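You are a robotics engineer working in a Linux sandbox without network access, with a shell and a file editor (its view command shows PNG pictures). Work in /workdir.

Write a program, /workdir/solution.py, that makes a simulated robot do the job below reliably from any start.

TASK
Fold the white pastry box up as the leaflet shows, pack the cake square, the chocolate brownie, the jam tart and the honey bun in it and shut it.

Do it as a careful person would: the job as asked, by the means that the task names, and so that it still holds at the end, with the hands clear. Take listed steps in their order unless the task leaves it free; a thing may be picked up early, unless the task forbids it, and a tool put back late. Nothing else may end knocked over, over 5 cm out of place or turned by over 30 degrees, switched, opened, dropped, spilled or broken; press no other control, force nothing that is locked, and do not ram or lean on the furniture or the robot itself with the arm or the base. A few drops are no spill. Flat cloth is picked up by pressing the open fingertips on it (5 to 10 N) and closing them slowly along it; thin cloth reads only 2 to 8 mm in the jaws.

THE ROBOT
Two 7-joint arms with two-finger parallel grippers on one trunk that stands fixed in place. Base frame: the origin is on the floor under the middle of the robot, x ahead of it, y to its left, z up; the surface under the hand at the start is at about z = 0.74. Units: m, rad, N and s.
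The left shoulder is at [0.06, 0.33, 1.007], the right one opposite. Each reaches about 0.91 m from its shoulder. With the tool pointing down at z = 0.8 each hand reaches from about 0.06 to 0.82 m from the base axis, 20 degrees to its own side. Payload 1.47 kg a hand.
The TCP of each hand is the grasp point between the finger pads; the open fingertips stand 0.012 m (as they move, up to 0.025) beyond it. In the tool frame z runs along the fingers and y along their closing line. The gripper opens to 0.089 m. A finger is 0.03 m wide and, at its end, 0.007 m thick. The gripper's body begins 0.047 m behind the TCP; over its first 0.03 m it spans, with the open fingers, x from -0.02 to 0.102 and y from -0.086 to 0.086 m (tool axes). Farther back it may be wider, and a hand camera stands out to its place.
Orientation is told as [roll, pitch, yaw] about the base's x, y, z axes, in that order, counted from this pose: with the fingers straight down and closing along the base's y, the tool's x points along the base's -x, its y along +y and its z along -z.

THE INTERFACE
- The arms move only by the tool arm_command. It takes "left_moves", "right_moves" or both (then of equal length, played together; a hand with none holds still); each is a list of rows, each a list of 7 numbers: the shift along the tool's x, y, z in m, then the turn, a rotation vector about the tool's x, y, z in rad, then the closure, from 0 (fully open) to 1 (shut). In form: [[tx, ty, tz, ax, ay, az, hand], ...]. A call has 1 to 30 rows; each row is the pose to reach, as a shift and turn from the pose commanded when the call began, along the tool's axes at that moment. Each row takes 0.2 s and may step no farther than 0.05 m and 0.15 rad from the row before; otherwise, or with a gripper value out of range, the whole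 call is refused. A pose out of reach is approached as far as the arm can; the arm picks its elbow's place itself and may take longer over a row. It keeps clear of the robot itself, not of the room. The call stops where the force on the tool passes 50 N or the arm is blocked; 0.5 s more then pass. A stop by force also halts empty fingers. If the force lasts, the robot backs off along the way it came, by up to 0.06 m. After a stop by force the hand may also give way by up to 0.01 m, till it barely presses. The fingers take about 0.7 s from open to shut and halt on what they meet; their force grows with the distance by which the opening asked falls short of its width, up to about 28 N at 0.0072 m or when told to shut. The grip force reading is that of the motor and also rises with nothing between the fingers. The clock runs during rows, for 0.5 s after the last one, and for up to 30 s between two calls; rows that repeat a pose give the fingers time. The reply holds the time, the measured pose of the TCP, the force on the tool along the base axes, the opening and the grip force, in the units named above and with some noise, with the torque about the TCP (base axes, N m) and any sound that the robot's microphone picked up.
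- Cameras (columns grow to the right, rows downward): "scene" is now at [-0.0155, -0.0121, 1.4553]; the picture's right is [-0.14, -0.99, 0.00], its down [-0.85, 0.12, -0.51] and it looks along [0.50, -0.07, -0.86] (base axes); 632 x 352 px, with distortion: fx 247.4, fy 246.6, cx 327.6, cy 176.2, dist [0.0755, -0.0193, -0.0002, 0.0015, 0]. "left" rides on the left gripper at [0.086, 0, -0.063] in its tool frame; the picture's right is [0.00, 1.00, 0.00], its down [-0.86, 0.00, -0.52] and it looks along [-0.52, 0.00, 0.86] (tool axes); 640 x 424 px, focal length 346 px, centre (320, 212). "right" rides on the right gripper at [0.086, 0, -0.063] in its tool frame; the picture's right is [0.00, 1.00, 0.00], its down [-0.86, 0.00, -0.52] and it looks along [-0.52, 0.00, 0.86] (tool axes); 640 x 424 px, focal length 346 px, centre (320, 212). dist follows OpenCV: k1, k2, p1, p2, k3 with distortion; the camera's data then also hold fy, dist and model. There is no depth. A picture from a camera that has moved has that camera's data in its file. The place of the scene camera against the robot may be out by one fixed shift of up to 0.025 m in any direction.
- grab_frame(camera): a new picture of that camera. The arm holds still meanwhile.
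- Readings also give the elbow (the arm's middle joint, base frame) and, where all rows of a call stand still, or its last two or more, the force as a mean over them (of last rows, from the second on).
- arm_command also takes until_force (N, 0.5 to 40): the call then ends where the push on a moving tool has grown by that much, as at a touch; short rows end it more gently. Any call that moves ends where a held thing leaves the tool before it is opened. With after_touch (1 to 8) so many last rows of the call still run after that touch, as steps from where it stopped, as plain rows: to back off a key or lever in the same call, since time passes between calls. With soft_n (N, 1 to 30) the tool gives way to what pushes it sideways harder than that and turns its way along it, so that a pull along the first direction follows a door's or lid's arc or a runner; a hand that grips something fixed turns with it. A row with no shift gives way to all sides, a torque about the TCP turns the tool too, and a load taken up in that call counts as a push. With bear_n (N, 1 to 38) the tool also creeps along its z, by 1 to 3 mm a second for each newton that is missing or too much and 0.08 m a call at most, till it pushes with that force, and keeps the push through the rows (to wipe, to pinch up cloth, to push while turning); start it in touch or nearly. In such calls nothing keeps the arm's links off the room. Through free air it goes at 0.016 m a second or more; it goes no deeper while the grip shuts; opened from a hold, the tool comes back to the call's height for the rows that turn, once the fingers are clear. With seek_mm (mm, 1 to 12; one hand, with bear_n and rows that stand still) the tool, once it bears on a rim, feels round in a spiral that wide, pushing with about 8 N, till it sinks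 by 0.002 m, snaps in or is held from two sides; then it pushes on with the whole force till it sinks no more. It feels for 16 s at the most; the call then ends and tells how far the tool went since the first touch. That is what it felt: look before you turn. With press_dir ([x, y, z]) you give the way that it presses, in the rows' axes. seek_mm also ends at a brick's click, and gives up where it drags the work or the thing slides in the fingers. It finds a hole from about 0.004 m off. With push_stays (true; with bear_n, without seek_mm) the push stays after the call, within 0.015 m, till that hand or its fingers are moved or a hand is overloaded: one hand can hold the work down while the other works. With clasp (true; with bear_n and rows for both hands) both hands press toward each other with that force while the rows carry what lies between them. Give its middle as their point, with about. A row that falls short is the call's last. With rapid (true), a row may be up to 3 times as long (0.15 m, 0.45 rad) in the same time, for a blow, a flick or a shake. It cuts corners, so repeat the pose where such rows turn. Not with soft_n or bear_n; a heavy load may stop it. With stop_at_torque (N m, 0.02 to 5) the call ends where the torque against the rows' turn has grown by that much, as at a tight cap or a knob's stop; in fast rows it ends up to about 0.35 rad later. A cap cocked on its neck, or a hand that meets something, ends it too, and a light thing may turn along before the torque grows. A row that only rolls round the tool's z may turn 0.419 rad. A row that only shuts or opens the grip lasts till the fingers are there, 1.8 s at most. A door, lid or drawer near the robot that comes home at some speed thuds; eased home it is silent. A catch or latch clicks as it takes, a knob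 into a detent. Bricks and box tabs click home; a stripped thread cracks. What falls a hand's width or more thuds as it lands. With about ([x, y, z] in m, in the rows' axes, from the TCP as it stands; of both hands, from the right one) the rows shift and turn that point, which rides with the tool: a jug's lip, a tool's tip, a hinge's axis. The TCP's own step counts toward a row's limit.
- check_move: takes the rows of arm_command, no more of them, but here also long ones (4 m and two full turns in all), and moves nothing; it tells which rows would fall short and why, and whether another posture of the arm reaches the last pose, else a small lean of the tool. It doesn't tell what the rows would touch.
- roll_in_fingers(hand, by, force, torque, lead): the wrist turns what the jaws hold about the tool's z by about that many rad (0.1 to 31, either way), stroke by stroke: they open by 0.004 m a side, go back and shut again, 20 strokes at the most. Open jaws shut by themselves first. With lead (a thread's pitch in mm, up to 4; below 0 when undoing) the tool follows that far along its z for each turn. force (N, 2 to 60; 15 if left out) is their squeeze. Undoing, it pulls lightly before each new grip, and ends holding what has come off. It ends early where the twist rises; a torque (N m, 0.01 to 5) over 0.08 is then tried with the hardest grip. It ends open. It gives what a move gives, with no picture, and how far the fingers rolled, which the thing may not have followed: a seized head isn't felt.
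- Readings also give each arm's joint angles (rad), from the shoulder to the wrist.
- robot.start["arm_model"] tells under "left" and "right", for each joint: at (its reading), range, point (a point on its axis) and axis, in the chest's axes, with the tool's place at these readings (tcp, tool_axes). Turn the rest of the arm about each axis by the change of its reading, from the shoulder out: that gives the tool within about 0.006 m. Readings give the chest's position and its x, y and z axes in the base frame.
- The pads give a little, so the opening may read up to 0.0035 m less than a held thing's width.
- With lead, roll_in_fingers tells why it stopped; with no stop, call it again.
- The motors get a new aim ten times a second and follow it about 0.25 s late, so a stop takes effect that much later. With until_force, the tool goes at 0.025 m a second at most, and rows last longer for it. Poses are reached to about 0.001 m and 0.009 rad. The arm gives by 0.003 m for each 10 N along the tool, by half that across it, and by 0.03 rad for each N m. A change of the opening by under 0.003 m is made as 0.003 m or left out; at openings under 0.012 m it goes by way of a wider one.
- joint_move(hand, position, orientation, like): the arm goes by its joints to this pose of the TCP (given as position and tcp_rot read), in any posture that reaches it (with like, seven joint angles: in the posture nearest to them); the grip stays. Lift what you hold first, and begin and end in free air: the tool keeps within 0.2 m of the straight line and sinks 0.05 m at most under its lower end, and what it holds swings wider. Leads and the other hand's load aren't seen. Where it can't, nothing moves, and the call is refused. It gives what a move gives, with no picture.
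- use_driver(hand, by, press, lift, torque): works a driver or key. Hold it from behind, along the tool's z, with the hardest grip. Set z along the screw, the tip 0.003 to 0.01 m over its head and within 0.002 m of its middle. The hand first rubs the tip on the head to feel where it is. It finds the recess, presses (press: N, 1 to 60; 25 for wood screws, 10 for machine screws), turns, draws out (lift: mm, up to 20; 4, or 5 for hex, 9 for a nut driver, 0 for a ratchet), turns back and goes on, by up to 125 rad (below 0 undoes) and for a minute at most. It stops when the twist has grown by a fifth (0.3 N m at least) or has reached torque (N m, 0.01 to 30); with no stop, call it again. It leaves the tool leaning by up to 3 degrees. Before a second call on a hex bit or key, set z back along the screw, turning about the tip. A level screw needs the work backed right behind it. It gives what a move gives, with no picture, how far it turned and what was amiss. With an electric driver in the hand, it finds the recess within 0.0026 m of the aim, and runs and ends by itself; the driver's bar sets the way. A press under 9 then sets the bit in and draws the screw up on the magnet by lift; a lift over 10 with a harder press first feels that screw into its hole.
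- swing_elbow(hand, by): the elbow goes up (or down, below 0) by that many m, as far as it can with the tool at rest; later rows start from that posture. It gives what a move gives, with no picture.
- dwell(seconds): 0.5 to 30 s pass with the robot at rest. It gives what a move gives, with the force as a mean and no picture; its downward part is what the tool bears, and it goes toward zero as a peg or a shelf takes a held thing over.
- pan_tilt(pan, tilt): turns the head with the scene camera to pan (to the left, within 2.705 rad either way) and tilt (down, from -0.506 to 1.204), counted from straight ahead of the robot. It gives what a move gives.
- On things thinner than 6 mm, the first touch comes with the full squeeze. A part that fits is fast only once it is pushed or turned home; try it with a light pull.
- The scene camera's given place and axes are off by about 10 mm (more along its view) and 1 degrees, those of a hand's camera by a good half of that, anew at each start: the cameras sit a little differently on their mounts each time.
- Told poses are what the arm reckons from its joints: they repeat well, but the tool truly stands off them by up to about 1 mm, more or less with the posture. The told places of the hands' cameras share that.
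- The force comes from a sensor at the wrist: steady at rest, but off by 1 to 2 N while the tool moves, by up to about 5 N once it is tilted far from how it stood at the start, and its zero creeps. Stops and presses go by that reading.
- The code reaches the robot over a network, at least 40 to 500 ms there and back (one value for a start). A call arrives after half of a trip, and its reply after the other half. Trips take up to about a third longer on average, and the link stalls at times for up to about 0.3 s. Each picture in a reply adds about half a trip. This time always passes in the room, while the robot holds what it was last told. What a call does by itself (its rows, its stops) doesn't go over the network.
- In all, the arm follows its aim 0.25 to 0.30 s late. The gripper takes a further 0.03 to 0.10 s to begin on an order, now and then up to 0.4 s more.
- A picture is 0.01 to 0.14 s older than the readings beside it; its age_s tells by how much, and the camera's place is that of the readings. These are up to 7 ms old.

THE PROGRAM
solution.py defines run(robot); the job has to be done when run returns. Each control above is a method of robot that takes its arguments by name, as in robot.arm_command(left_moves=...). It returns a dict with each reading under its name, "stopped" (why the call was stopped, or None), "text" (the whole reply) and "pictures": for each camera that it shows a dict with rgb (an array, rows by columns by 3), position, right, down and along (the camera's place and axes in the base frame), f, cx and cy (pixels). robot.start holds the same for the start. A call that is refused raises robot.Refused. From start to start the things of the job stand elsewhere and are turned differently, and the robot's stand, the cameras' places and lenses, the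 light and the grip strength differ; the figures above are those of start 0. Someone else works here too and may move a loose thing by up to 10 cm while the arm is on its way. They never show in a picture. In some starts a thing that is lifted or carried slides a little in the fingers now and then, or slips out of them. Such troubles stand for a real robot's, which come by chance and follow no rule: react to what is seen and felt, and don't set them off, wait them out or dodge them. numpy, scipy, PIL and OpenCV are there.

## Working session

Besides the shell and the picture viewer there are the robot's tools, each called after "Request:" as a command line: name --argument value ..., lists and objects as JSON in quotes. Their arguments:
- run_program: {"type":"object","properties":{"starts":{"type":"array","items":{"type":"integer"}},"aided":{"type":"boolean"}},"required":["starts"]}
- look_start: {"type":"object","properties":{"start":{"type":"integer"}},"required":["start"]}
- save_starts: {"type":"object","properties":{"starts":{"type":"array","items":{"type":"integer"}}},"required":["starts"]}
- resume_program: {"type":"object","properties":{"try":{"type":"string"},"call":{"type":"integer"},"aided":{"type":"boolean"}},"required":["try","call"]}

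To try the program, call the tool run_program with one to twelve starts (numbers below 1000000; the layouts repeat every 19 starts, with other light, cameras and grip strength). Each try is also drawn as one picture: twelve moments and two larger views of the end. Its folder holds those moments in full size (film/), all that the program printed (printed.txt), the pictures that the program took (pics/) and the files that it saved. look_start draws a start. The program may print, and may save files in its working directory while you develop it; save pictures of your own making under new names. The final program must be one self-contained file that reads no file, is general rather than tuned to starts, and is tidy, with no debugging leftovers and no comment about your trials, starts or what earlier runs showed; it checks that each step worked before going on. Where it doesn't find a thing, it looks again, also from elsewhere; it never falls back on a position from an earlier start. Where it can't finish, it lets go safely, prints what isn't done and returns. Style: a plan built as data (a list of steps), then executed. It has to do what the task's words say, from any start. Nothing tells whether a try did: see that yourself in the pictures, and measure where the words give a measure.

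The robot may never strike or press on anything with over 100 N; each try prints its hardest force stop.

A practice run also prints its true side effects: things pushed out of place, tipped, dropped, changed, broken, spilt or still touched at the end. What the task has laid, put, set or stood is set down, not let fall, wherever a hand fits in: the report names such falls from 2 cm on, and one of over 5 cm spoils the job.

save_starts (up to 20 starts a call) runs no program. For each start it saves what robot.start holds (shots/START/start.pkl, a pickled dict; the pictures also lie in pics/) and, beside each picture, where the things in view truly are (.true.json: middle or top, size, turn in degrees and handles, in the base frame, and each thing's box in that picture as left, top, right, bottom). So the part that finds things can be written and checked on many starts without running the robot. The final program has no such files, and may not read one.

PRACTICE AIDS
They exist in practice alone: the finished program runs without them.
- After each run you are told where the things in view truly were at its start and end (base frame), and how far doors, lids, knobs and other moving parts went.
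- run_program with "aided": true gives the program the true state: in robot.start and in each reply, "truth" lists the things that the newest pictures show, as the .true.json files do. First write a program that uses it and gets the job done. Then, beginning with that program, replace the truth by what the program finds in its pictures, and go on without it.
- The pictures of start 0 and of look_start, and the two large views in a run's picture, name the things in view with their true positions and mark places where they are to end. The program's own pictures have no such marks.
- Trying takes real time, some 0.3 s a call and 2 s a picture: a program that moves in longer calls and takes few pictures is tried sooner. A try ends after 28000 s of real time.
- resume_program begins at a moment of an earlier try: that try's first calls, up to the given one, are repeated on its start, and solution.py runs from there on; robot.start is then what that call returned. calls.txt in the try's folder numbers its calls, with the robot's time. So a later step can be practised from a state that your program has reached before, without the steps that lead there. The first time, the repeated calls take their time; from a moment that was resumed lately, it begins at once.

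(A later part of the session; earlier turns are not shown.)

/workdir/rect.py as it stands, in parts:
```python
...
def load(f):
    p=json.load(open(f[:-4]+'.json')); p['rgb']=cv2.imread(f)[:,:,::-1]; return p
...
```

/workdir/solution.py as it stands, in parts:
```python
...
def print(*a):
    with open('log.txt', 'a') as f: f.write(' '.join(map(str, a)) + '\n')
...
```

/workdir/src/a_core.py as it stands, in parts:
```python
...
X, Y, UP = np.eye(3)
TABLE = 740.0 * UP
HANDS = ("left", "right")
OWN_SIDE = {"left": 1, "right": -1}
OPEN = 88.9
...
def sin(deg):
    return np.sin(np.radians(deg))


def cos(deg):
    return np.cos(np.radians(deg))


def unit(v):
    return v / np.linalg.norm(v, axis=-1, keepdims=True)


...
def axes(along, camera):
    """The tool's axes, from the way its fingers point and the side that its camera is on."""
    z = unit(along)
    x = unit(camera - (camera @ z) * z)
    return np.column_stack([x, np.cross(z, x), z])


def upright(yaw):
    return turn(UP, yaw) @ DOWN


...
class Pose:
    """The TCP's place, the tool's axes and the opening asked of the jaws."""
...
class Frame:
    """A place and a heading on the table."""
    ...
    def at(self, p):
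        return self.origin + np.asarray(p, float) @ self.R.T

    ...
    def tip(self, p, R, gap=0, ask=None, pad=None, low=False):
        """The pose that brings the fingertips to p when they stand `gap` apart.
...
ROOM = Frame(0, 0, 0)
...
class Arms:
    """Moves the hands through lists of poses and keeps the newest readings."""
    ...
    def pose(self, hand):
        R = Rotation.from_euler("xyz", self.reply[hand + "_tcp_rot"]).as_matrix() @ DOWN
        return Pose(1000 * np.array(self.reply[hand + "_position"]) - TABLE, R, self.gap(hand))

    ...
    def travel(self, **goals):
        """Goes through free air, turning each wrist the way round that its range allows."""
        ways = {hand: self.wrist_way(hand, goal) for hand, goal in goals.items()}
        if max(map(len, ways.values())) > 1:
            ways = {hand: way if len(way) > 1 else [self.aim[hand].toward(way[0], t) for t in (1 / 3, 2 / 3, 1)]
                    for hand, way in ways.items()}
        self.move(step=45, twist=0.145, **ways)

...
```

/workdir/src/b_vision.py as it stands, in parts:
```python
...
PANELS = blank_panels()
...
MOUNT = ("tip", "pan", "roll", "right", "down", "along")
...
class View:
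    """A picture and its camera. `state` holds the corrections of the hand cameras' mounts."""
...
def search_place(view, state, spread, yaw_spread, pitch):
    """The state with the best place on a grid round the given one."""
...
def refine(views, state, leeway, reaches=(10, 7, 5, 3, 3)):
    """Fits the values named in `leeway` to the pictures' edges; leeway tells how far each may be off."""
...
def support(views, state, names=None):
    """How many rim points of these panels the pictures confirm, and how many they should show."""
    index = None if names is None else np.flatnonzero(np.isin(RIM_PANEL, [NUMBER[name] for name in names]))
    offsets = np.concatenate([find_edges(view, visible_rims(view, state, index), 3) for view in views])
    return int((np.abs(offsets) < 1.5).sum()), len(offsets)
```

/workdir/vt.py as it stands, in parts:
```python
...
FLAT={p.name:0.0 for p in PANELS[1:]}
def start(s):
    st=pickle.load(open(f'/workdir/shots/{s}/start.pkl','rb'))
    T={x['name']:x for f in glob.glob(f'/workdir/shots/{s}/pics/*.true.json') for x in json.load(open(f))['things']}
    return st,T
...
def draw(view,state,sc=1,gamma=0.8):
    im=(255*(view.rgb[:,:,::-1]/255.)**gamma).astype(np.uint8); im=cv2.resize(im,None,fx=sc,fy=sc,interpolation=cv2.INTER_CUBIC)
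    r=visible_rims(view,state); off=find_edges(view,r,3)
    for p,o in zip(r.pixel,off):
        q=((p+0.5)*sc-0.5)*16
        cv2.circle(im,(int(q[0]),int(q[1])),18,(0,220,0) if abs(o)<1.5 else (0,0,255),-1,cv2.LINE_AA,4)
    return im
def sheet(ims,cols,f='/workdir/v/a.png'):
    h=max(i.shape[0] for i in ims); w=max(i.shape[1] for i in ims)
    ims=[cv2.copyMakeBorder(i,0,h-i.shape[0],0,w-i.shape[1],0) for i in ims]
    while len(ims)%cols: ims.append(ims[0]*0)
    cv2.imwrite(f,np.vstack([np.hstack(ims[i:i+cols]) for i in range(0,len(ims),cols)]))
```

```bash
cd /workdir && df -h . | tail -1 && cat > src/dev.py <<'E'

# ---- development overlay
import pickle, time
np.set_printoptions(precision=1, suppress=True, linewidth=200)
TRUTH = {}
SHORT = {'left side':'far side','right side':'near side','left front ear':'far front ear','right front ear':'near front ear','left back ear':'far back ear','right back ear':'near back ear','front wall':'front wall','wall top':'wall top','inner wall':'inner wall','back wall':'back wall','lid':'lid','left lid wing':'far wing','right lid wing':'near wing','lid flap':'flap'}
def abbr(n): return ''.join(w[0] for w in n.split()) if ' ' in n else n
def log(*a):
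    with open('log.txt', 'a') as f: f.write(' '.join(map(str, a)) + '\n')
def true_state(T=None):
    T = TRUTH if T is None else T
    s = {b: T[a]['now'] for a, b in SHORT.items() if a in T}
    if 'white pastry box' in T:
        b = T['white pastry box']; s.update(x=b['centre'][0]*1000, y=b['centre'][1]*1000, yaw=b['yaw'] % 360 - 180, tilt=b['tilt'])
    return s
def fmt(s): return ' '.join(f'{abbr(k)}={v:.0f}' for k, v in s.items() if isinstance(k, str) and (abs(v) > 2.5 or k in ('yaw',)))
def fresh(r): return {x['name'].replace('white pastry box ', ''): x for x in r.get('truth') or []}
class Spy:
    def __init__(s, r, n=0):
        s.r, s.n, s.start, s.tag, s.last = r, n, r.start, '', r.start
        TRUTH.update(fresh(r.start))
    def __getattr__(s, k):
        f = getattr(s.r, k)
        if not callable(f) or k == 'Refused': return f
        def g(**a):
            s.n += 1; r = s.last = f(**a); TRUTH.update(fresh(r))
            if k == 'grab_frame':
                p = dict(r['pictures'][a['camera']]); p['rgb'] = cv2.imencode('.png', p['rgb'])[1]
                with open('views.pkl', 'ab') as o:
                    pickle.dump(dict(n=s.n, tag=s.tag, cam=a['camera'], pic=p, truth=fresh(r), all=dict(TRUTH), reply={k: v for k, v in r.items() if k not in ('pictures', 'truth')}), o)
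            return r
        return g
E
cat > src/x_collect.py <<'E'
def tool(hand, lean=0, out=X):
    own = OWN_SIDE[hand] * Y
    return axes(-(cos(25) * (cos(lean) * UP + sin(lean) * out) + sin(25) * own), -own)
def viewpoint(frame, p, R, distance):
    return Pose(frame.at(p - R @ (np.array([86, 0, -63]) + distance * np.array([-0.5185, 0, 0.855]))), frame.R @ R, OPEN)
def run(robot):
    robot = Spy(robot); A = Arms(robot)
    v = View('scene', robot.start['pictures']['scene'], [])
    s = search_place(v, dict({p.name: 0.0 for p in PANELS[1:]}, x=420, y=-150, yaw=0), (190, 260), 45, 10)
    B = Frame(s['x'], s['y'], 0); c = {'left': np.array([-30, 50, 0.]), 'right': np.array([-30, -170, 0.])}
    log('start', fmt(true_state()))
    for k in (90, 180, 270):
        A.travel(**{h: viewpoint(B, c[h] + (k==90)*OWN_SIDE[h]*40*Y, tool(h) if k == 90 else upright(k * OWN_SIDE[h]), 330) for h in HANDS})
        robot.tag = f'cal{k}'
        for h in HANDS: robot.grab_frame(camera=h)
        log(k, fmt(true_state()))
    A.travel(left=viewpoint(ROOM, np.array([430, s['y'] + 310, 0]), tool('left'), 400), right=Pose([400, -360, 310], upright(-90), OPEN))
    robot.tag = 'zone'; robot.grab_frame(camera='left')
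    for name in ('chocolate brownie', 'honey bun', 'jam tart', 'cake square'):
        if name not in TRUTH: continue
        t = TRUTH[name]; yaw = 0 if name[0] in 'hj' else (t['yaw'] + 110) % (180 if 'brownie' in name else 90) - 20
        A.travel(left=ROOM.tip(np.array([t['centre'][0] * 1000, t['centre'][1] * 1000, 100]), upright(yaw), 76))
        robot.tag = name; robot.grab_frame(camera='left'); log(name, t['centre'], TRUTH[name]['centre'])
E
cat src/a_core.py src/b_vision.py src/dev.py src/x_collect.py > solution.py; python3 -m py_compile solution.py
```

```text
/dev/vda        252G  1.8G   80G   3% /
```

Request:
run_program --starts '[6,7,16,9,0,11]' --aided true

```text
start 6: the program crashed; ended at 4 s after 1 calls; force stops 0; side effects: none; picture: runs/052_start6/film.png
truly, at the start (base frame, m): white pastry box middle [0.318, -0.004, 0.741], turned 175.0 degrees; cake square middle [0.493, 0.188, 0.752], turned -11.0 degrees; white pastry box inside top [0.318, -0.005, 0.743], turned 175.0 degrees; chocolate brownie middle [0.542, 0.287, 0.751], turned 87.0 degrees; jam tart middle [0.471, 0.282, 0.75], turned -1.0 degrees; honey bun middle [0.364, 0.293, 0.752], turned -9.0 degrees; folded yellow t-shirt middle [0.36, 0.501, 0.77], turned -89.0 degrees; white pastry box left side middle [0.424, -0.014, 0.741], turned to -0.0 degrees (shut 90.0, open 0.0); folded pink t-shirt middle [0.366, 0.506, 0.75], turned -91.0 degrees; box leaflet middle [0.599, -0.194, 0.873], turned -98.0 degrees; white pastry box left back ear middle [0.413, -0.124, 0.741], turned to 0.0 degrees (shut 90.0, open 0.0); white pastry box left front ear middle [0.434, 0.098, 0.741], turned to -0.0 degrees (shut 90.0, open 0.0); t-shirt leaflet middle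 [0.689, 0.4, 0.873], turned -90.0 degrees; white pastry box back wall middle [0.307, -0.114, 0.741], turned to -0.0 degrees (shut 90.0, open 0.0); white pastry box front wall middle [0.328, 0.107, 0.741], turned to -0.0 degrees (shut 90.0, open 0.0); white pastry box left lid wing middle [0.393, -0.232, 0.741], turned to 0.0 degrees (shut 90.0, open 0.0)
truly, at the end (base frame, m): white pastry box middle [0.318, -0.004, 0.741], turned 175.0 degrees; cake square middle [0.493, 0.188, 0.752], turned -11.0 degrees; white pastry box inside top [0.318, -0.005, 0.743], turned 175.0 degrees; chocolate brownie middle [0.542, 0.287, 0.751], turned 87.0 degrees; jam tart middle [0.471, 0.282, 0.75], turned -1.0 degrees; honey bun middle [0.364, 0.293, 0.752], turned -9.0 degrees; white pastry box lid middle [0.297, -0.22, 0.741], turned to 0.0 degrees (shut 90.0, open 0.0); white pastry box back wall middle [0.307, -0.114, 0.741], turned to -0.0 degrees (shut 90.0, open 0.0); white pastry box inner wall middle [0.334, 0.162, 0.741], turned to 0.0 degrees (shut 90.0, open 0.0); white pastry box left lid wing middle [0.393, -0.232, 0.741], turned to 0.0 degrees (shut 90.0, open 0.0); white pastry box left back ear middle [0.413, -0.124, 0.741], turned to 0.0 degrees (shut 90.0, open 0.0); white pastry box wall top middle [0.331, 0.135, 0.741], turned to -0.0 degrees (shut 90.0, open 0.0); white pastry box front wall middle [0.328, 0.107, 0.741], turned to -0.0 degrees (shut 90.0, open 0.0); white pastry box right lid wing middle [0.201, -0.214, 0.741], turned to 0.0 degrees (shut 90.0, open 0.0); white pastry box right back ear middle [0.202, -0.104, 0.741], turned to 0.0 degrees (shut 90.0, open 0.0); white pastry box lid flap middle [0.288, -0.321, 0.741], turned to 0.0 degrees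 (shut 90.0, open 0.0)
truly, parts that move: white pastry box left side turns from 90 (shut) to 0 (open) degrees: -0 at the start, -0 to -0 on the way, -0 at the end; white pastry box left back ear turns from 90 (shut) to 0 (open) degrees: 0 at the start, 0 to 0 on the way, 0 at the end; white pastry box left front ear turns from 90 (shut) to 0 (open) degrees: -0 at the start, -0 to -0 on the way, -0 at the end; white pastry box back wall turns from 90 (shut) to 0 (open) degrees: -0 at the start, -0 to -0 on the way, -0 at the end; white pastry box front wall turns from 90 (shut) to 0 (open) degrees: -0 at the start, -0 to -0 on the way, -0 at the end; white pastry box left lid wing turns from 90 (shut) to 0 (open) degrees: 0 at the start, 0 to 0 on the way, 0 at the end; white pastry box lid turns from 90 (shut) to 0 (open) degrees: 0 at the start, 0 to 0 on the way, 0 at the end; white pastry box inner wall turns from 90 (shut) to 0 (open) degrees: 0 at the start, 0 to 0 on the way, 0 at the end
Traceback (most recent call last):
  File "solution.py", line 543, in run
    A.travel(**{h: viewpoint(B, c[h] + (k==90)*OWN_SIDE[h]*40*Y, tool(h) if k == 90 else upright(k * OWN_SIDE[h]), 330) for h in HANDS})
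    ~~~~~~~~^^^^^^^^^^^^^^^^^^^^^^^^^^^^^^^^^^^^^^^^^^^^^^^^^^^^^^^^^^^^^^^^^^^^^^^^^^^^^^^^^^^^^^^^^^^^^^^^^^^^^^^^^^^^^^^^^^^^^^^^^^^^
  File "solution.py", line 187, in travel
    self.move(step=45, twist=0.145, **ways)
    ~~~~~~~~~^^^^^^^^^^^^^^^^^^^^^^^^^^^^^^
  File "solution.py", line 159, in move
    raise Failed("a pose was out of reach")
<run_path>.Failed: a pose was out of reach

start 7: the program crashed; ended at 8 s after 4 calls; force stops 0; side effects: none; picture: runs/052_start7/film.png
truly, at the start (base frame, m): white pastry box middle [0.52, -0.183, 0.741], turned 169.0 degrees; cake square middle [0.488, 0.128, 0.752], turned 4.0 degrees; white pastry box inside top [0.52, -0.185, 0.743], turned 169.0 degrees; chocolate brownie middle [0.372, 0.099, 0.751], turned -98.0 degrees; jam tart middle [0.594, 0.082, 0.75], turned 118.0 degrees; honey bun middle [0.348, -0.048, 0.752], turned 18.0 degrees; box leaflet middle [0.749, -0.304, 0.873], turned -95.0 degrees; white pastry box left side middle [0.624, -0.204, 0.741], turned to 0.0 degrees (shut 90.0, open 0.0); white pastry box left back ear middle [0.603, -0.313, 0.741], turned to 0.0 degrees (shut 90.0, open 0.0); white pastry box back wall middle [0.499, -0.293, 0.741], turned to -0.0 degrees (shut 90.0, open 0.0); white pastry box left front ear middle [0.646, -0.094, 0.741], turned to -0.0 degrees (shut 90.0, open 0.0); white pastry box front wall middle [0.542, -0.074, 0.741], turned to -0.0 degrees (shut 90.0, open 0.0); folded yellow t-shirt middle [0.46, 0.351, 0.77], turned -89.0 degrees; white pastry box left lid wing middle [0.572, -0.418, 0.741], turned to 0.0 degrees (shut 90.0, open 0.0); white pastry box wall top middle [0.547, -0.047, 0.741], turned to -0.0 degrees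 (shut 90.0, open 0.0); white pastry box right side middle [0.416, -0.163, 0.741], turned to 0.0 degrees (shut 90.0, open 0.0)
truly, at the end (base frame, m): white pastry box middle [0.52, -0.183, 0.741], turned 169.0 degrees; cake square middle [0.488, 0.128, 0.752], turned 4.0 degrees; white pastry box inside top [0.52, -0.185, 0.743], turned 169.0 degrees; chocolate brownie middle [0.372, 0.099, 0.751], turned -98.0 degrees; jam tart middle [0.594, 0.082, 0.75], turned 118.0 degrees; honey bun middle [0.348, -0.048, 0.752], turned 18.0 degrees; box leaflet middle [0.749, -0.304, 0.873], turned -95.0 degrees; white pastry box left back ear middle [0.603, -0.313, 0.741], turned to 0.0 degrees (shut 90.0, open 0.0); white pastry box left lid wing middle [0.572, -0.418, 0.741], turned to 0.0 degrees (shut 90.0, open 0.0); white pastry box front wall middle [0.542, -0.074, 0.741], turned to -0.0 degrees (shut 90.0, open 0.0); white pastry box left front ear middle [0.646, -0.094, 0.741], turned to -0.0 degrees (shut 90.0, open 0.0); white pastry box left side middle [0.624, -0.204, 0.741], turned to 0.0 degrees (shut 90.0, open 0.0); white pastry box wall top middle [0.547, -0.047, 0.741], turned to -0.0 degrees (shut 90.0, open 0.0); white pastry box back wall middle [0.499, -0.293, 0.741], turned to -0.0 degrees (shut 90.0, open 0.0); white pastry box lid middle [0.478, -0.397, 0.741], turned to 0.0 degrees (shut 90.0, open 0.0); white pastry box inner wall middle [0.552, -0.02, 0.741], turned to 0.0 degrees (shut 90.0, open 0.0)
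truly, parts that move: white pastry box left side turns from 90 (shut) to 0 (open) degrees: 0 at the start, 0 to 0 on the way, 0 at the end; white pastry box left back ear turns from 90 (shut) to 0 (open) degrees: 0 at the start, 0 to 0 on the way, 0 at the end; white pastry box back wall turns from 90 (shut) to 0 (open) degrees: -0 at the start, -0 to -0 on the way, -0 at the end; white pastry box left front ear turns from 90 (shut) to 0 (open) degrees: -0 at the start, -0 to -0 on the way, -0 at the end; white pastry box front wall turns from 90 (shut) to 0 (open) degrees: -0 at the start, -0 to -0 on the way, -0 at the end; white pastry box left lid wing turns from 90 (shut) to 0 (open) degrees: 0 at the start, 0 to 0 on the way, 0 at the end; white pastry box wall top turns from 90 (shut) to 0 (open) degrees: -0 at the start, -0 to -0 on the way, -0 at the end; white pastry box right side turns from 90 (shut) to 0 (open) degrees: 0 at the start, 0 to 0 on the way, 0 at the end
Traceback (most recent call last):
  File "solution.py", line 543, in run
    A.travel(**{h: viewpoint(B, c[h] + (k==90)*OWN_SIDE[h]*40*Y, tool(h) if k == 90 else upright(k * OWN_SIDE[h]), 330) for h in HANDS})
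    ~~~~~~~~^^^^^^^^^^^^^^^^^^^^^^^^^^^^^^^^^^^^^^^^^^^^^^^^^^^^^^^^^^^^^^^^^^^^^^^^^^^^^^^^^^^^^^^^^^^^^^^^^^^^^^^^^^^^^^^^^^^^^^^^^^^^
  File "solution.py", line 187, in travel
    self.move(step=45, twist=0.145, **ways)
    ~~~~~~~~~^^^^^^^^^^^^^^^^^^^^^^^^^^^^^^
  File "solution.py", line 159, in move
    raise Failed("a pose was out of reach")
<run_path>.Failed: a pose was out of reach

start 16: the program ran to its end; ended at 31 s after 19 calls; force stops 0; side effects: none; picture: runs/052_start16/film.png
truly, at the start (base frame, m): white pastry box middle [0.382, -0.308, 0.741], turned -179.0 degrees; cake square middle [0.516, -0.019, 0.752], turned -152.0 degrees; white pastry box inside top [0.382, -0.309, 0.743], turned -179.0 degrees; chocolate brownie middle [0.312, 0.067, 0.751], turned 11.0 degrees; jam tart middle [0.401, -0.049, 0.75], turned 17.0 degrees; honey bun middle [0.344, 0.178, 0.752], turned 13.0 degrees; white pastry box left side middle [0.488, -0.305, 0.741], turned to 0.0 degrees (shut 90.0, open 0.0); box leaflet middle [0.636, -0.354, 0.873], turned -87.0 degrees; white pastry box left front ear middle [0.485, -0.193, 0.741], turned to -0.0 degrees (shut 90.0, open 0.0); white pastry box front wall middle [0.379, -0.196, 0.741], turned to -0.0 degrees (shut 90.0, open 0.0); white pastry box wall top middle [0.378, -0.168, 0.741], turned to -0.0 degrees (shut 90.0, open 0.0); white pastry box left back ear middle [0.49, -0.416, 0.741], turned to 0.0 degrees (shut 90.0, open 0.0); white pastry box back wall middle [0.385, -0.419, 0.741], turned to -0.0 degrees (shut 90.0, open 0.0); white pastry box inner wall middle [0.378, -0.141, 0.741], turned to 0.0 degrees (shut 90.0, open 0.0); white pastry box right side middle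 [0.276, -0.31, 0.741], turned to 0.0 degrees (shut 90.0, open 0.0); white pastry box right front ear middle [0.273, -0.198, 0.741], turned to -0.0 degrees (shut 90.0, open 0.0)
truly, at the end (base frame, m): white pastry box middle [0.382, -0.308, 0.741], turned -179.0 degrees; cake square middle [0.516, -0.019, 0.752], turned -152.0 degrees; white pastry box inside top [0.382, -0.309, 0.743], turned -179.0 degrees; chocolate brownie middle [0.312, 0.067, 0.751], turned 11.0 degrees; jam tart middle [0.401, -0.049, 0.75], turned 17.0 degrees; honey bun middle [0.344, 0.178, 0.752], turned 13.0 degrees; white pastry box left front ear middle [0.485, -0.193, 0.741], turned to -0.0 degrees (shut 90.0, open 0.0); white pastry box inner wall middle [0.378, -0.141, 0.741], turned to 0.0 degrees (shut 90.0, open 0.0); white pastry box wall top middle [0.378, -0.168, 0.741], turned to -0.0 degrees (shut 90.0, open 0.0); white pastry box front wall middle [0.379, -0.196, 0.741], turned to -0.0 degrees (shut 90.0, open 0.0); white pastry box left side middle [0.488, -0.305, 0.741], turned to 0.0 degrees (shut 90.0, open 0.0); white pastry box back wall middle [0.385, -0.419, 0.741], turned to -0.0 degrees (shut 90.0, open 0.0); t-shirt leaflet middle [0.689, 0.25, 0.873], turned -90.0 degrees; white pastry box right front ear middle [0.273, -0.198, 0.741], turned to -0.0 degrees (shut 90.0, open 0.0); box leaflet middle [0.636, -0.354, 0.873], turned -87.0 degrees; white pastry box left back ear middle [0.49, -0.416, 0.741], turned to 0.0 degrees (shut 90.0, open 0.0)
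truly, parts that move: white pastry box left side turns from 90 (shut) to 0 (open) degrees: 0 at the start, 0 to 0 on the way, 0 at the end; white pastry box left front ear turns from 90 (shut) to 0 (open) degrees: -0 at the start, -0 to -0 on the way, -0 at the end; white pastry box front wall turns from 90 (shut) to 0 (open) degrees: -0 at the start, -0 to -0 on the way, -0 at the end; white pastry box wall top turns from 90 (shut) to 0 (open) degrees: -0 at the start, -0 to -0 on the way, -0 at the end; white pastry box left back ear turns from 90 (shut) to 0 (open) degrees: 0 at the start, 0 to 0 on the way, 0 at the end; white pastry box back wall turns from 90 (shut) to 0 (open) degrees: -0 at the start, -0 to -0 on the way, -0 at the end; white pastry box inner wall turns from 90 (shut) to 0 (open) degrees: 0 at the start, 0 to 0 on the way, 0 at the end; white pastry box right side turns from 90 (shut) to 0 (open) degrees: 0 at the start, 0 to 0 on the way, 0 at the end

start 9: the program ran to its end; ended at 27 s after 19 calls; force stops 0; side effects: none; picture: runs/052_start9/film.png
truly, at the start (base frame, m): white pastry box middle [0.443, -0.153, 0.741], turned 154.0 degrees; cake square middle [0.426, 0.114, 0.752], turned 160.0 degrees; white pastry box inside top [0.442, -0.154, 0.743], turned 154.0 degrees; chocolate brownie middle [0.449, 0.207, 0.751], turned 43.0 degrees; jam tart middle [0.313, 0.032, 0.75], turned 109.0 degrees; honey bun middle [0.332, 0.239, 0.752], turned 159.0 degrees; white pastry box back wall middle [0.395, -0.253, 0.741], turned to -0.0 degrees (shut 90.0, open 0.0); white pastry box right side middle [0.347, -0.107, 0.741], turned to 0.0 degrees (shut 90.0, open 0.0); white pastry box left side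 middle [0.538, -0.199, 0.741], turned to 0.0 degrees (shut 90.0, open 0.0); white pastry box right back ear middle [0.299, -0.207, 0.741], turned to 0.0 degrees (shut 90.0, open 0.0); white pastry box left back ear middle [0.491, -0.299, 0.741], turned to 0.0 degrees (shut 90.0, open 0.0); folded yellow t-shirt middle [0.41, 0.401, 0.77], turned -89.0 degrees; white pastry box front wall middle [0.49, -0.052, 0.741], turned to 0.0 degrees (shut 90.0, open 0.0); white pastry box lid middle [0.349, -0.349, 0.741], turned to 0.0 degrees (shut 90.0, open 0.0); folded pink t-shirt middle [0.416, 0.407, 0.75], turned -91.0 degrees; box leaflet middle [0.7, -0.208, 0.873], turned -93.0 degrees
truly, at the end (base frame, m): white pastry box middle [0.443, -0.153, 0.741], turned 154.0 degrees; cake square middle [0.426, 0.114, 0.752], turned 160.0 degrees; white pastry box inside top [0.442, -0.154, 0.743], turned 154.0 degrees; chocolate brownie middle [0.449, 0.207, 0.751], turned 43.0 degrees; jam tart middle [0.313, 0.032, 0.75], turned 109.0 degrees; honey bun middle [0.332, 0.239, 0.752], turned 159.0 degrees; white pastry box right front ear middle [0.395, -0.006, 0.741], turned to -0.0 degrees (shut 90.0, open 0.0); white pastry box inner wall middle [0.514, -0.003, 0.742], turned to -0.0 degrees (shut 90.0, open 0.0); white pastry box wall top middle [0.502, -0.027, 0.741], turned to -0.0 degrees (shut 90.0, open 0.0); white pastry box front wall middle [0.49, -0.052, 0.741], turned to 0.0 degrees (shut 90.0, open 0.0); white pastry box right side middle [0.347, -0.107, 0.741], turned to 0.0 degrees (shut 90.0, open 0.0); white pastry box left front ear middle [0.587, -0.097, 0.741], turned to -0.0 degrees (shut 90.0, open 0.0); folded yellow t-shirt middle [0.41,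 0.401, 0.77], turned -89.0 degrees; folded pink t-shirt middle [0.416, 0.407, 0.75], turned -91.0 degrees; white pastry box left lid wing middle [0.434, -0.393, 0.741], turned to 0.0 degrees (shut 90.0, open 0.0); white pastry box lid middle [0.349, -0.349, 0.741], turned to 0.0 degrees (shut 90.0, open 0.0)
truly, parts that move: white pastry box back wall turns from 90 (shut) to 0 (open) degrees: -0 at the start, -0 to -0 on the way, -0 at the end; white pastry box right side turns from 90 (shut) to 0 (open) degrees: 0 at the start, 0 to 0 on the way, 0 at the end; white pastry box left side turns from 90 (shut) to 0 (open) degrees: 0 at the start, 0 to 0 on the way, 0 at the end; white pastry box right back ear turns from 90 (shut) to 0 (open) degrees: 0 at the start, 0 to 0 on the way, 0 at the end; white pastry box left back ear turns from 90 (shut) to 0 (open) degrees: 0 at the start, 0 to 0 on the way, 0 at the end; white pastry box front wall turns from 90 (shut) to 0 (open) degrees: 0 at the start, 0 to 0 on the way, 0 at the end; white pastry box lid turns from 90 (shut) to 0 (open) degrees: 0 at the start, 0 to 0 on the way, 0 at the end; white pastry box left lid wing turns from 90 (shut) to 0 (open) degrees: 0 at the start, 0 to 0 on the way, 0 at the end

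start 0: the program ran to its end; ended at 25 s after 19 calls; force stops 0; side effects: none; picture: runs/052_start0/film.png
truly, at the start (base frame, m): white pastry box middle [0.388, -0.248, 0.741], turned 172.0 degrees; cake square middle [0.487, -0.026, 0.752], turned -127.0 degrees; white pastry box inside top [0.388, -0.25, 0.743], turned 172.0 degrees; chocolate brownie middle [0.445, 0.156, 0.751], turned -36.0 degrees; jam tart middle [0.338, 0.175, 0.75], turned 152.0 degrees; honey bun middle [0.318, 0.013, 0.752], turned -119.0 degrees; white pastry box front wall middle [0.404, -0.138, 0.741], turned to -0.0 degrees (shut 90.0, open 0.0); white pastry box left side middle [0.493, -0.263, 0.741], turned to 0.0 degrees (shut 90.0, open 0.0); white pastry box wall top middle [0.407, -0.11, 0.741], turned to -0.0 degrees (shut 90.0, open 0.0); white pastry box right side middle [0.283, -0.234, 0.741], turned to -0.0 degrees (shut 90.0, open 0.0); white pastry box left front ear middle [0.509, -0.151, 0.741], turned to -0.0 degrees (shut 90.0, open 0.0); white pastry box back wall middle [0.373, -0.358, 0.741], turned to -0.0 degrees (shut 90.0, open 0.0); white pastry box inner wall middle [0.411, -0.083, 0.741], turned to 0.0 degrees (shut 90.0, open 0.0); white pastry box right front ear middle [0.299, -0.122, 0.741], turned to -0.0 degrees (shut 90.0, open 0.0); t-shirt leaflet middle [0.739, 0.25, 0.873], turned -90.0 degrees; white pastry box left back ear middle [0.478, -0.372, 0.741], turned to 0.0 degrees (shut 90.0, open 0.0)
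truly, at the end (base frame, m): white pastry box middle [0.388, -0.248, 0.741], turned 172.0 degrees; cake square middle [0.487, -0.026, 0.752], turned -127.0 degrees; white pastry box inside top [0.388, -0.25, 0.743], turned 172.0 degrees; chocolate brownie middle [0.445, 0.156, 0.751], turned -36.0 degrees; jam tart middle [0.338, 0.175, 0.75], turned 152.0 degrees; honey bun middle [0.318, 0.013, 0.752], turned -119.0 degrees; white pastry box inner wall middle [0.411, -0.083, 0.741], turned to 0.0 degrees (shut 90.0, open 0.0); white pastry box wall top middle [0.407, -0.11, 0.741], turned to -0.0 degrees (shut 90.0, open 0.0); white pastry box left front ear middle [0.509, -0.151, 0.741], turned to -0.0 degrees (shut 90.0, open 0.0); white pastry box front wall middle [0.404, -0.138, 0.741], turned to -0.0 degrees (shut 90.0, open 0.0); white pastry box right front ear middle [0.299, -0.122, 0.741], turned to -0.0 degrees (shut 90.0, open 0.0); white pastry box left side middle [0.493, -0.263, 0.741], turned to 0.0 degrees (shut 90.0, open 0.0); box leaflet middle [0.687, -0.252, 0.873], turned -87.0 degrees; white pastry box back wall middle [0.373, -0.358, 0.741], turned to -0.0 degrees (shut 90.0, open 0.0); white pastry box right side middle [0.283, -0.234, 0.741], turned to -0.0 degrees (shut 90.0, open 0.0); white pastry box left back ear middle [0.478, -0.372, 0.741], turned to 0.0 degrees (shut 90.0, open 0.0)
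truly, parts that move: white pastry box front wall turns from 90 (shut) to 0 (open) degrees: -0 at the start, -0 to -0 on the way, -0 at the end; white pastry box left side turns from 90 (shut) to 0 (open) degrees: 0 at the start, 0 to 0 on the way, 0 at the end; white pastry box wall top turns from 90 (shut) to 0 (open) degrees: -0 at the start, -0 to -0 on the way, -0 at the end; white pastry box right side turns from 90 (shut) to 0 (open) degrees: -0 at the start, -0 to -0 on the way, -0 at the end; white pastry box left front ear turns from 90 (shut) to 0 (open) degrees: -0 at the start, -0 to -0 on the way, -0 at the end; white pastry box back wall turns from 90 (shut) to 0 (open) degrees: -0 at the start, -0 to -0 on the way, -0 at the end; white pastry box inner wall turns from 90 (shut) to 0 (open) degrees: 0 at the start, 0 to 0 on the way, 0 at the end; white pastry box right front ear turns from 90 (shut) to 0 (open) degrees: -0 at the start, -0 to -0 on the way, -0 at the end

start 11: the program ran to its end; ended at 25 s after 19 calls; force stops 0; side effects: none; picture: runs/052_start11/film.png
truly, at the start (base frame, m): white pastry box middle [0.396, -0.165, 0.741], turned -164.0 degrees; cake square middle [0.323, 0.124, 0.752], turned -53.0 degrees; white pastry box inside top [0.396, -0.166, 0.743], turned -164.0 degrees; chocolate brownie middle [0.42, 0.122, 0.751], turned 170.0 degrees; jam tart middle [0.402, 0.259, 0.75], turned 97.0 degrees; honey bun middle [0.523, 0.231, 0.752], turned -24.0 degrees; t-shirt leaflet middle [0.739, 0.35, 0.873], turned -90.0 degrees; folded yellow t-shirt middle [0.41, 0.451, 0.77], turned -89.0 degrees; white pastry box left side middle [0.498, -0.136, 0.741], turned to 0.0 degrees (shut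 90.0, open 0.0); folded pink t-shirt middle [0.416, 0.456, 0.75], turned -91.0 degrees; white pastry box left front ear middle [0.467, -0.028, 0.741], turned to -0.0 degrees (shut 90.0, open 0.0); white pastry box front wall middle [0.365, -0.057, 0.741], turned to -0.0 degrees (shut 90.0, open 0.0); box leaflet middle [0.691, -0.099, 0.873], turned -88.0 degrees; white pastry box wall top middle [0.358, -0.031, 0.741], turned to -0.0 degrees (shut 90.0, open 0.0); white pastry box left back ear middle [0.528, -0.242, 0.741], turned to 0.0 degrees (shut 90.0, open 0.0); white pastry box back wall middle [0.426, -0.272, 0.741], turned to -0.0 degrees (shut 90.0, open 0.0)
truly, at the end (base frame, m): white pastry box middle [0.396, -0.165, 0.741], turned -164.0 degrees; cake square middle [0.323, 0.124, 0.752], turned -53.0 degrees; white pastry box inside top [0.396, -0.166, 0.743], turned -164.0 degrees; chocolate brownie middle [0.42, 0.122, 0.751], turned 170.0 degrees; jam tart middle [0.402, 0.259, 0.75], turned 97.0 degrees; honey bun middle [0.523, 0.231, 0.752], turned -24.0 degrees; white pastry box inner wall middle [0.35, -0.004, 0.741], turned to 0.0 degrees (shut 90.0, open 0.0); white pastry box wall top middle [0.358, -0.031, 0.741], turned to -0.0 degrees (shut 90.0, open 0.0); white pastry box front wall middle [0.365, -0.057, 0.741], turned to -0.0 degrees (shut 90.0, open 0.0); white pastry box left front ear middle [0.467, -0.028, 0.741], turned to -0.0 degrees (shut 90.0, open 0.0); white pastry box right front ear middle [0.263, -0.085, 0.741], turned to -0.0 degrees (shut 90.0, open 0.0); white pastry box right lid wing middle [0.363, -0.403, 0.741], turned to 0.0 degrees (shut 90.0, open 0.0); white pastry box lid middle [0.455, -0.374, 0.741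], turned to 0.0 degrees (shut 90.0, open 0.0); white pastry box back wall middle [0.426, -0.272, 0.741], turned to -0.0 degrees (shut 90.0, open 0.0); white pastry box right back ear middle [0.324, -0.3, 0.741], turned to 0.0 degrees (shut 90.0, open 0.0); white pastry box left side middle [0.498, -0.136, 0.741], turned to 0.0 degrees (shut 90.0, open 0.0)
truly, parts that move: white pastry box left side turns from 90 (shut) to 0 (open) degrees: 0 at the start, 0 to 0 on the way, 0 at the end; white pastry box left front ear turns from 90 (shut) to 0 (open) degrees: -0 at the start, -0 to -0 on the way, -0 at the end; white pastry box front wall turns from 90 (shut) to 0 (open) degrees: -0 at the start, -0 to -0 on the way, -0 at the end; white pastry box wall top turns from 90 (shut) to 0 (open) degrees: -0 at the start, -0 to -0 on the way, -0 at the end; white pastry box left back ear turns from 90 (shut) to 0 (open) degrees: 0 at the start, 0 to 0 on the way, 0 at the end; white pastry box back wall turns from 90 (shut) to 0 (open) degrees: -0 at the start, -0 to -0 on the way, -0 at the end; white pastry box right lid wing turns from 90 (shut) to 0 (open) degrees: 0 at the start, 0 to 0 on the way, 0 at the end; white pastry box inner wall turns from 90 (shut) to 0 (open) degrees: 0 at the start, 0 to 0 on the way, 0 at the end
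```

```bash
cd /workdir && tail -n 2 runs/052_start6/calls.txt runs/052_start7/calls.txt | cut -c1-400; cat >> vt.py <<'E'
exec(open('/workdir/src/dev.py').read())
def views_of(run):
    out=[]
    with open(glob.glob(f'/workdir/runs/{run}')[0]+'/views.pkl','rb') as f:
        while True:
            try: d=pickle.load(f)
            except EOFError: break
            d['pic']['rgb']=cv2.imdecode(d['pic']['rgb'],1)
            class R: start=d['reply']
            A=Arms(R); d['view']=View(d['cam'],d['pic'],[A.pose(h) for h in HANDS]); d['true']=true_state(d['all']); d['fresh']=true_state(d['truth']); out.append(d)
    return out
E
cat > t2.py <<'E'
from vt import *
ims=[]
for s in (16,9,0,11):
    D=views_of(f'052_start{s}'); V=[d['view'] for d in D if d['tag'].startswith('cal')]; t=D[0]['true']
    t0=time.time()
    st=search_place(V[1],dict(FLAT,x=t['x']+20,y=t['y']-25,yaw=t['yaw']+2),(48,48),6,6)
    lee=dict(x=10,y=10,yaw=3); lee.update({(h,k):(0.7 if i<3 else 5) for h in HANDS for i,k in enumerate(MOUNT)})
    st=refine(V,st,lee,(16,12,8,5,3,3,2))
    print(s,np.array([st[k]-t[k] for k in('x','y','yaw')]),[np.round([st[h,k] for k in MOUNT],2).tolist() for h in HANDS],[support([v],st) for v in V],round(time.time()-t0,1))
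    print('   single',[np.round([refine([v],st,dict(x=5,y=5,yaw=3),(3,3))[k]-st[k] for k in('x','y','yaw')],2).tolist() for v in V])
    if s==9: ims=[draw(v,st) for v in V]
sheet(ims,2)
E
python3 t2.py
```

```text
==> runs/052_start6/calls.txt <==
1 3.7 s arm_command

==> runs/052_start7/calls.txt <==
3 4.6 s grab_frame
4 8.0 s arm_commandTraceback (most recent call last):
  File "/workdir/t2.py", line 4, in <module>
    D=views_of(f'052_start{s}'); V=[d['view'] for d in D if d['tag'].startswith('cal')]; t=D[0]['true']
  File "/workdir/vt.py", line 33, in views_of
    A=Arms(R); d['view']=View(d['cam'],d['pic'],[A.pose(h) for h in HANDS]); d['true']=true_state(d['all']); d['fresh']=true_state(d['truth']); out.append(d)
  File "<string>", line 120, in __init__
  File "<string>", line 123, in pose
KeyError: 'left_tcp_rot'
```

View /workdir/v/a.png

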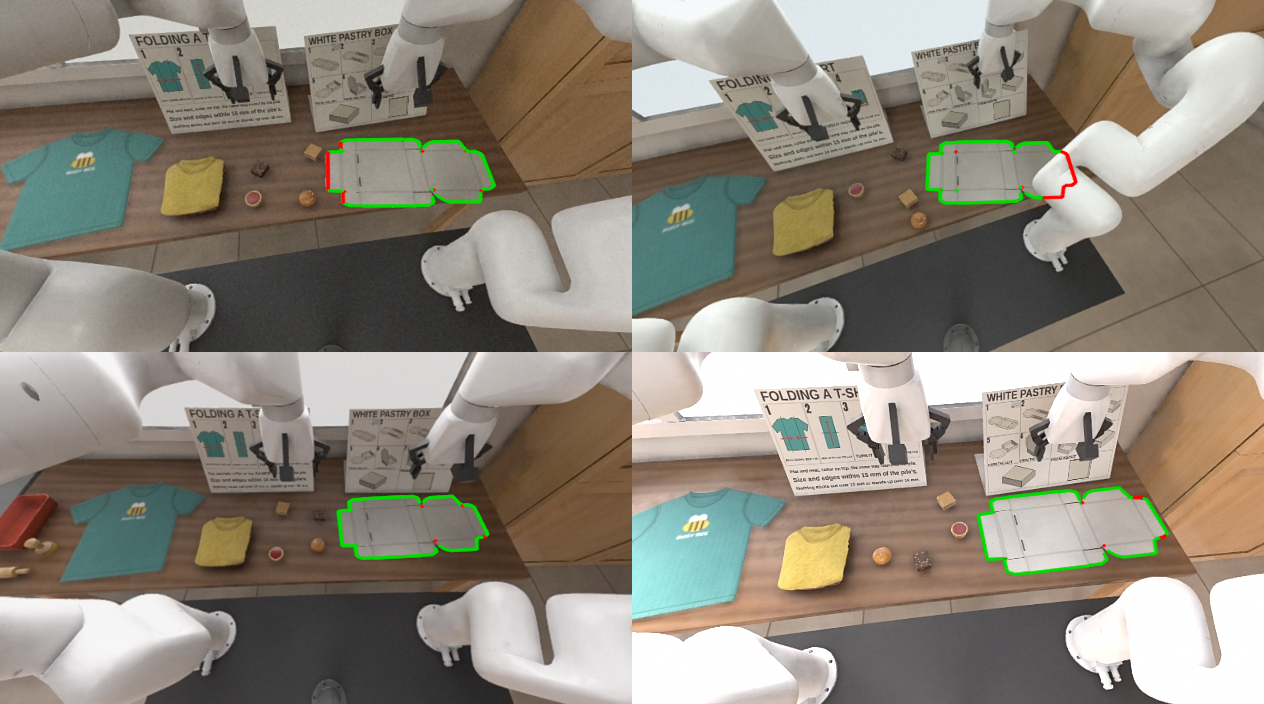

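```bash
cd /workdir && python3 - <<'E'
s=open('src/dev.py').read()
s=s.replace("s.n += 1; r = s.last = f(**a); TRUTH.update(fresh(r))","s.n += 1; r = f(**a); TRUTH.update(fresh(r))\n            if 'left_tcp_rot' in r: s.last = r")
s=s.replace("reply={k: v for k, v in r.items()","reply={k: v for k, v in s.last.items()")
open('src/dev.py','w').write(s)
s=open('vt.py').read()
s=s.replace("A=Arms(R); d['view']=View(d['cam'],d['pic'],[A.pose(h) for h in HANDS]);","""
            if 'left_tcp_rot' in d['reply']: A=Arms(R); H=[A.pose(h) for h in HANDS]
            else:
                p=d['pic']; z=unit(0.855*p['along']-0.5185*p['down']); Rt=np.column_stack([np.cross(p['right'],z),p['right'],z]); H=[Pose(1000*p['position']-TABLE-Rt@[86,0,-63],Rt,88 if d['tag'][:3] in('cal','zon') else 76)]
            d['view']=View(d['cam'],d['pic'],H);""")
open('vt.py','w').write(s)
E
python3 t2.py
```

```text
16 [-0.   0.1  0.4] [[0.09, 0.07, 0.14, 2.43, -5.66, -3.76], [-0.11, 0.11, 0.44, 1.42, -0.46, 2.69]] [(129, 172), (153, 176), (201, 260), (180, 217), (176, 230), (210, 250)] 0.3
   single [[-0.05, 2.08, 0.03], [-0.17, -0.54, 0.06], [-0.04, 1.81, 0.01], [0.05, -0.33, -0.0], [-0.1, 2.5, 0.01], [0.01, 0.01, 0.01]]
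9 [0.1 0.7 0.4] [[-0.25, -0.41, -0.38, 1.52, 4.16, 1.69], [0.5, -0.69, -0.05, 0.64, 3.28, 4.6]] [(142, 166), (106, 174), (162, 201), (151, 201), (198, 230), (182, 262)] 0.3
   single [[0.06, 0.16, 0.07], [-1.02, -1.72, 0.08], [0.05, 0.18, -0.03], [-0.83, -1.77, -0.03], [0.05, 0.11, -0.02], [-0.78, -2.08, -0.09]]
0 [-0.4 -0.   0. ] [[-0.74, 0.18, -0.03, 1.45, 2.89, 11.57], [-0.23, 0.01, -0.12, 2.1, -0.82, -10.47]] [(137, 160), (121, 183), (179, 223), (183, 230), (218, 260), (148, 220)] 0.3
   single [[0.15, 1.16, 0.02], [-0.52, -1.48, 0.09], [0.16, 1.17, -0.03], [-0.28, -1.33, 0.06], [0.12, 0.86, -0.03], [0.08, -1.22, -0.08]]
11 [-0.3  1.1 -0.3] [[-0.05, 0.08, 0.12, -1.18, 7.1, 5.0], [-0.35, 0.35, -0.15, -0.82, 6.71, 0.8]] [(132, 152), (132, 168), (151, 199), (115, 172), (216, 241), (192, 269)] 0.3
   single [[-0.22, 0.73, -0.04], [0.45, -1.42, -0.03], [-0.5, 1.7, 0.06], [0.43, -1.59, 0.02], [0.0, 0.08, -0.03], [0.42, -1.59, 0.05]]
```

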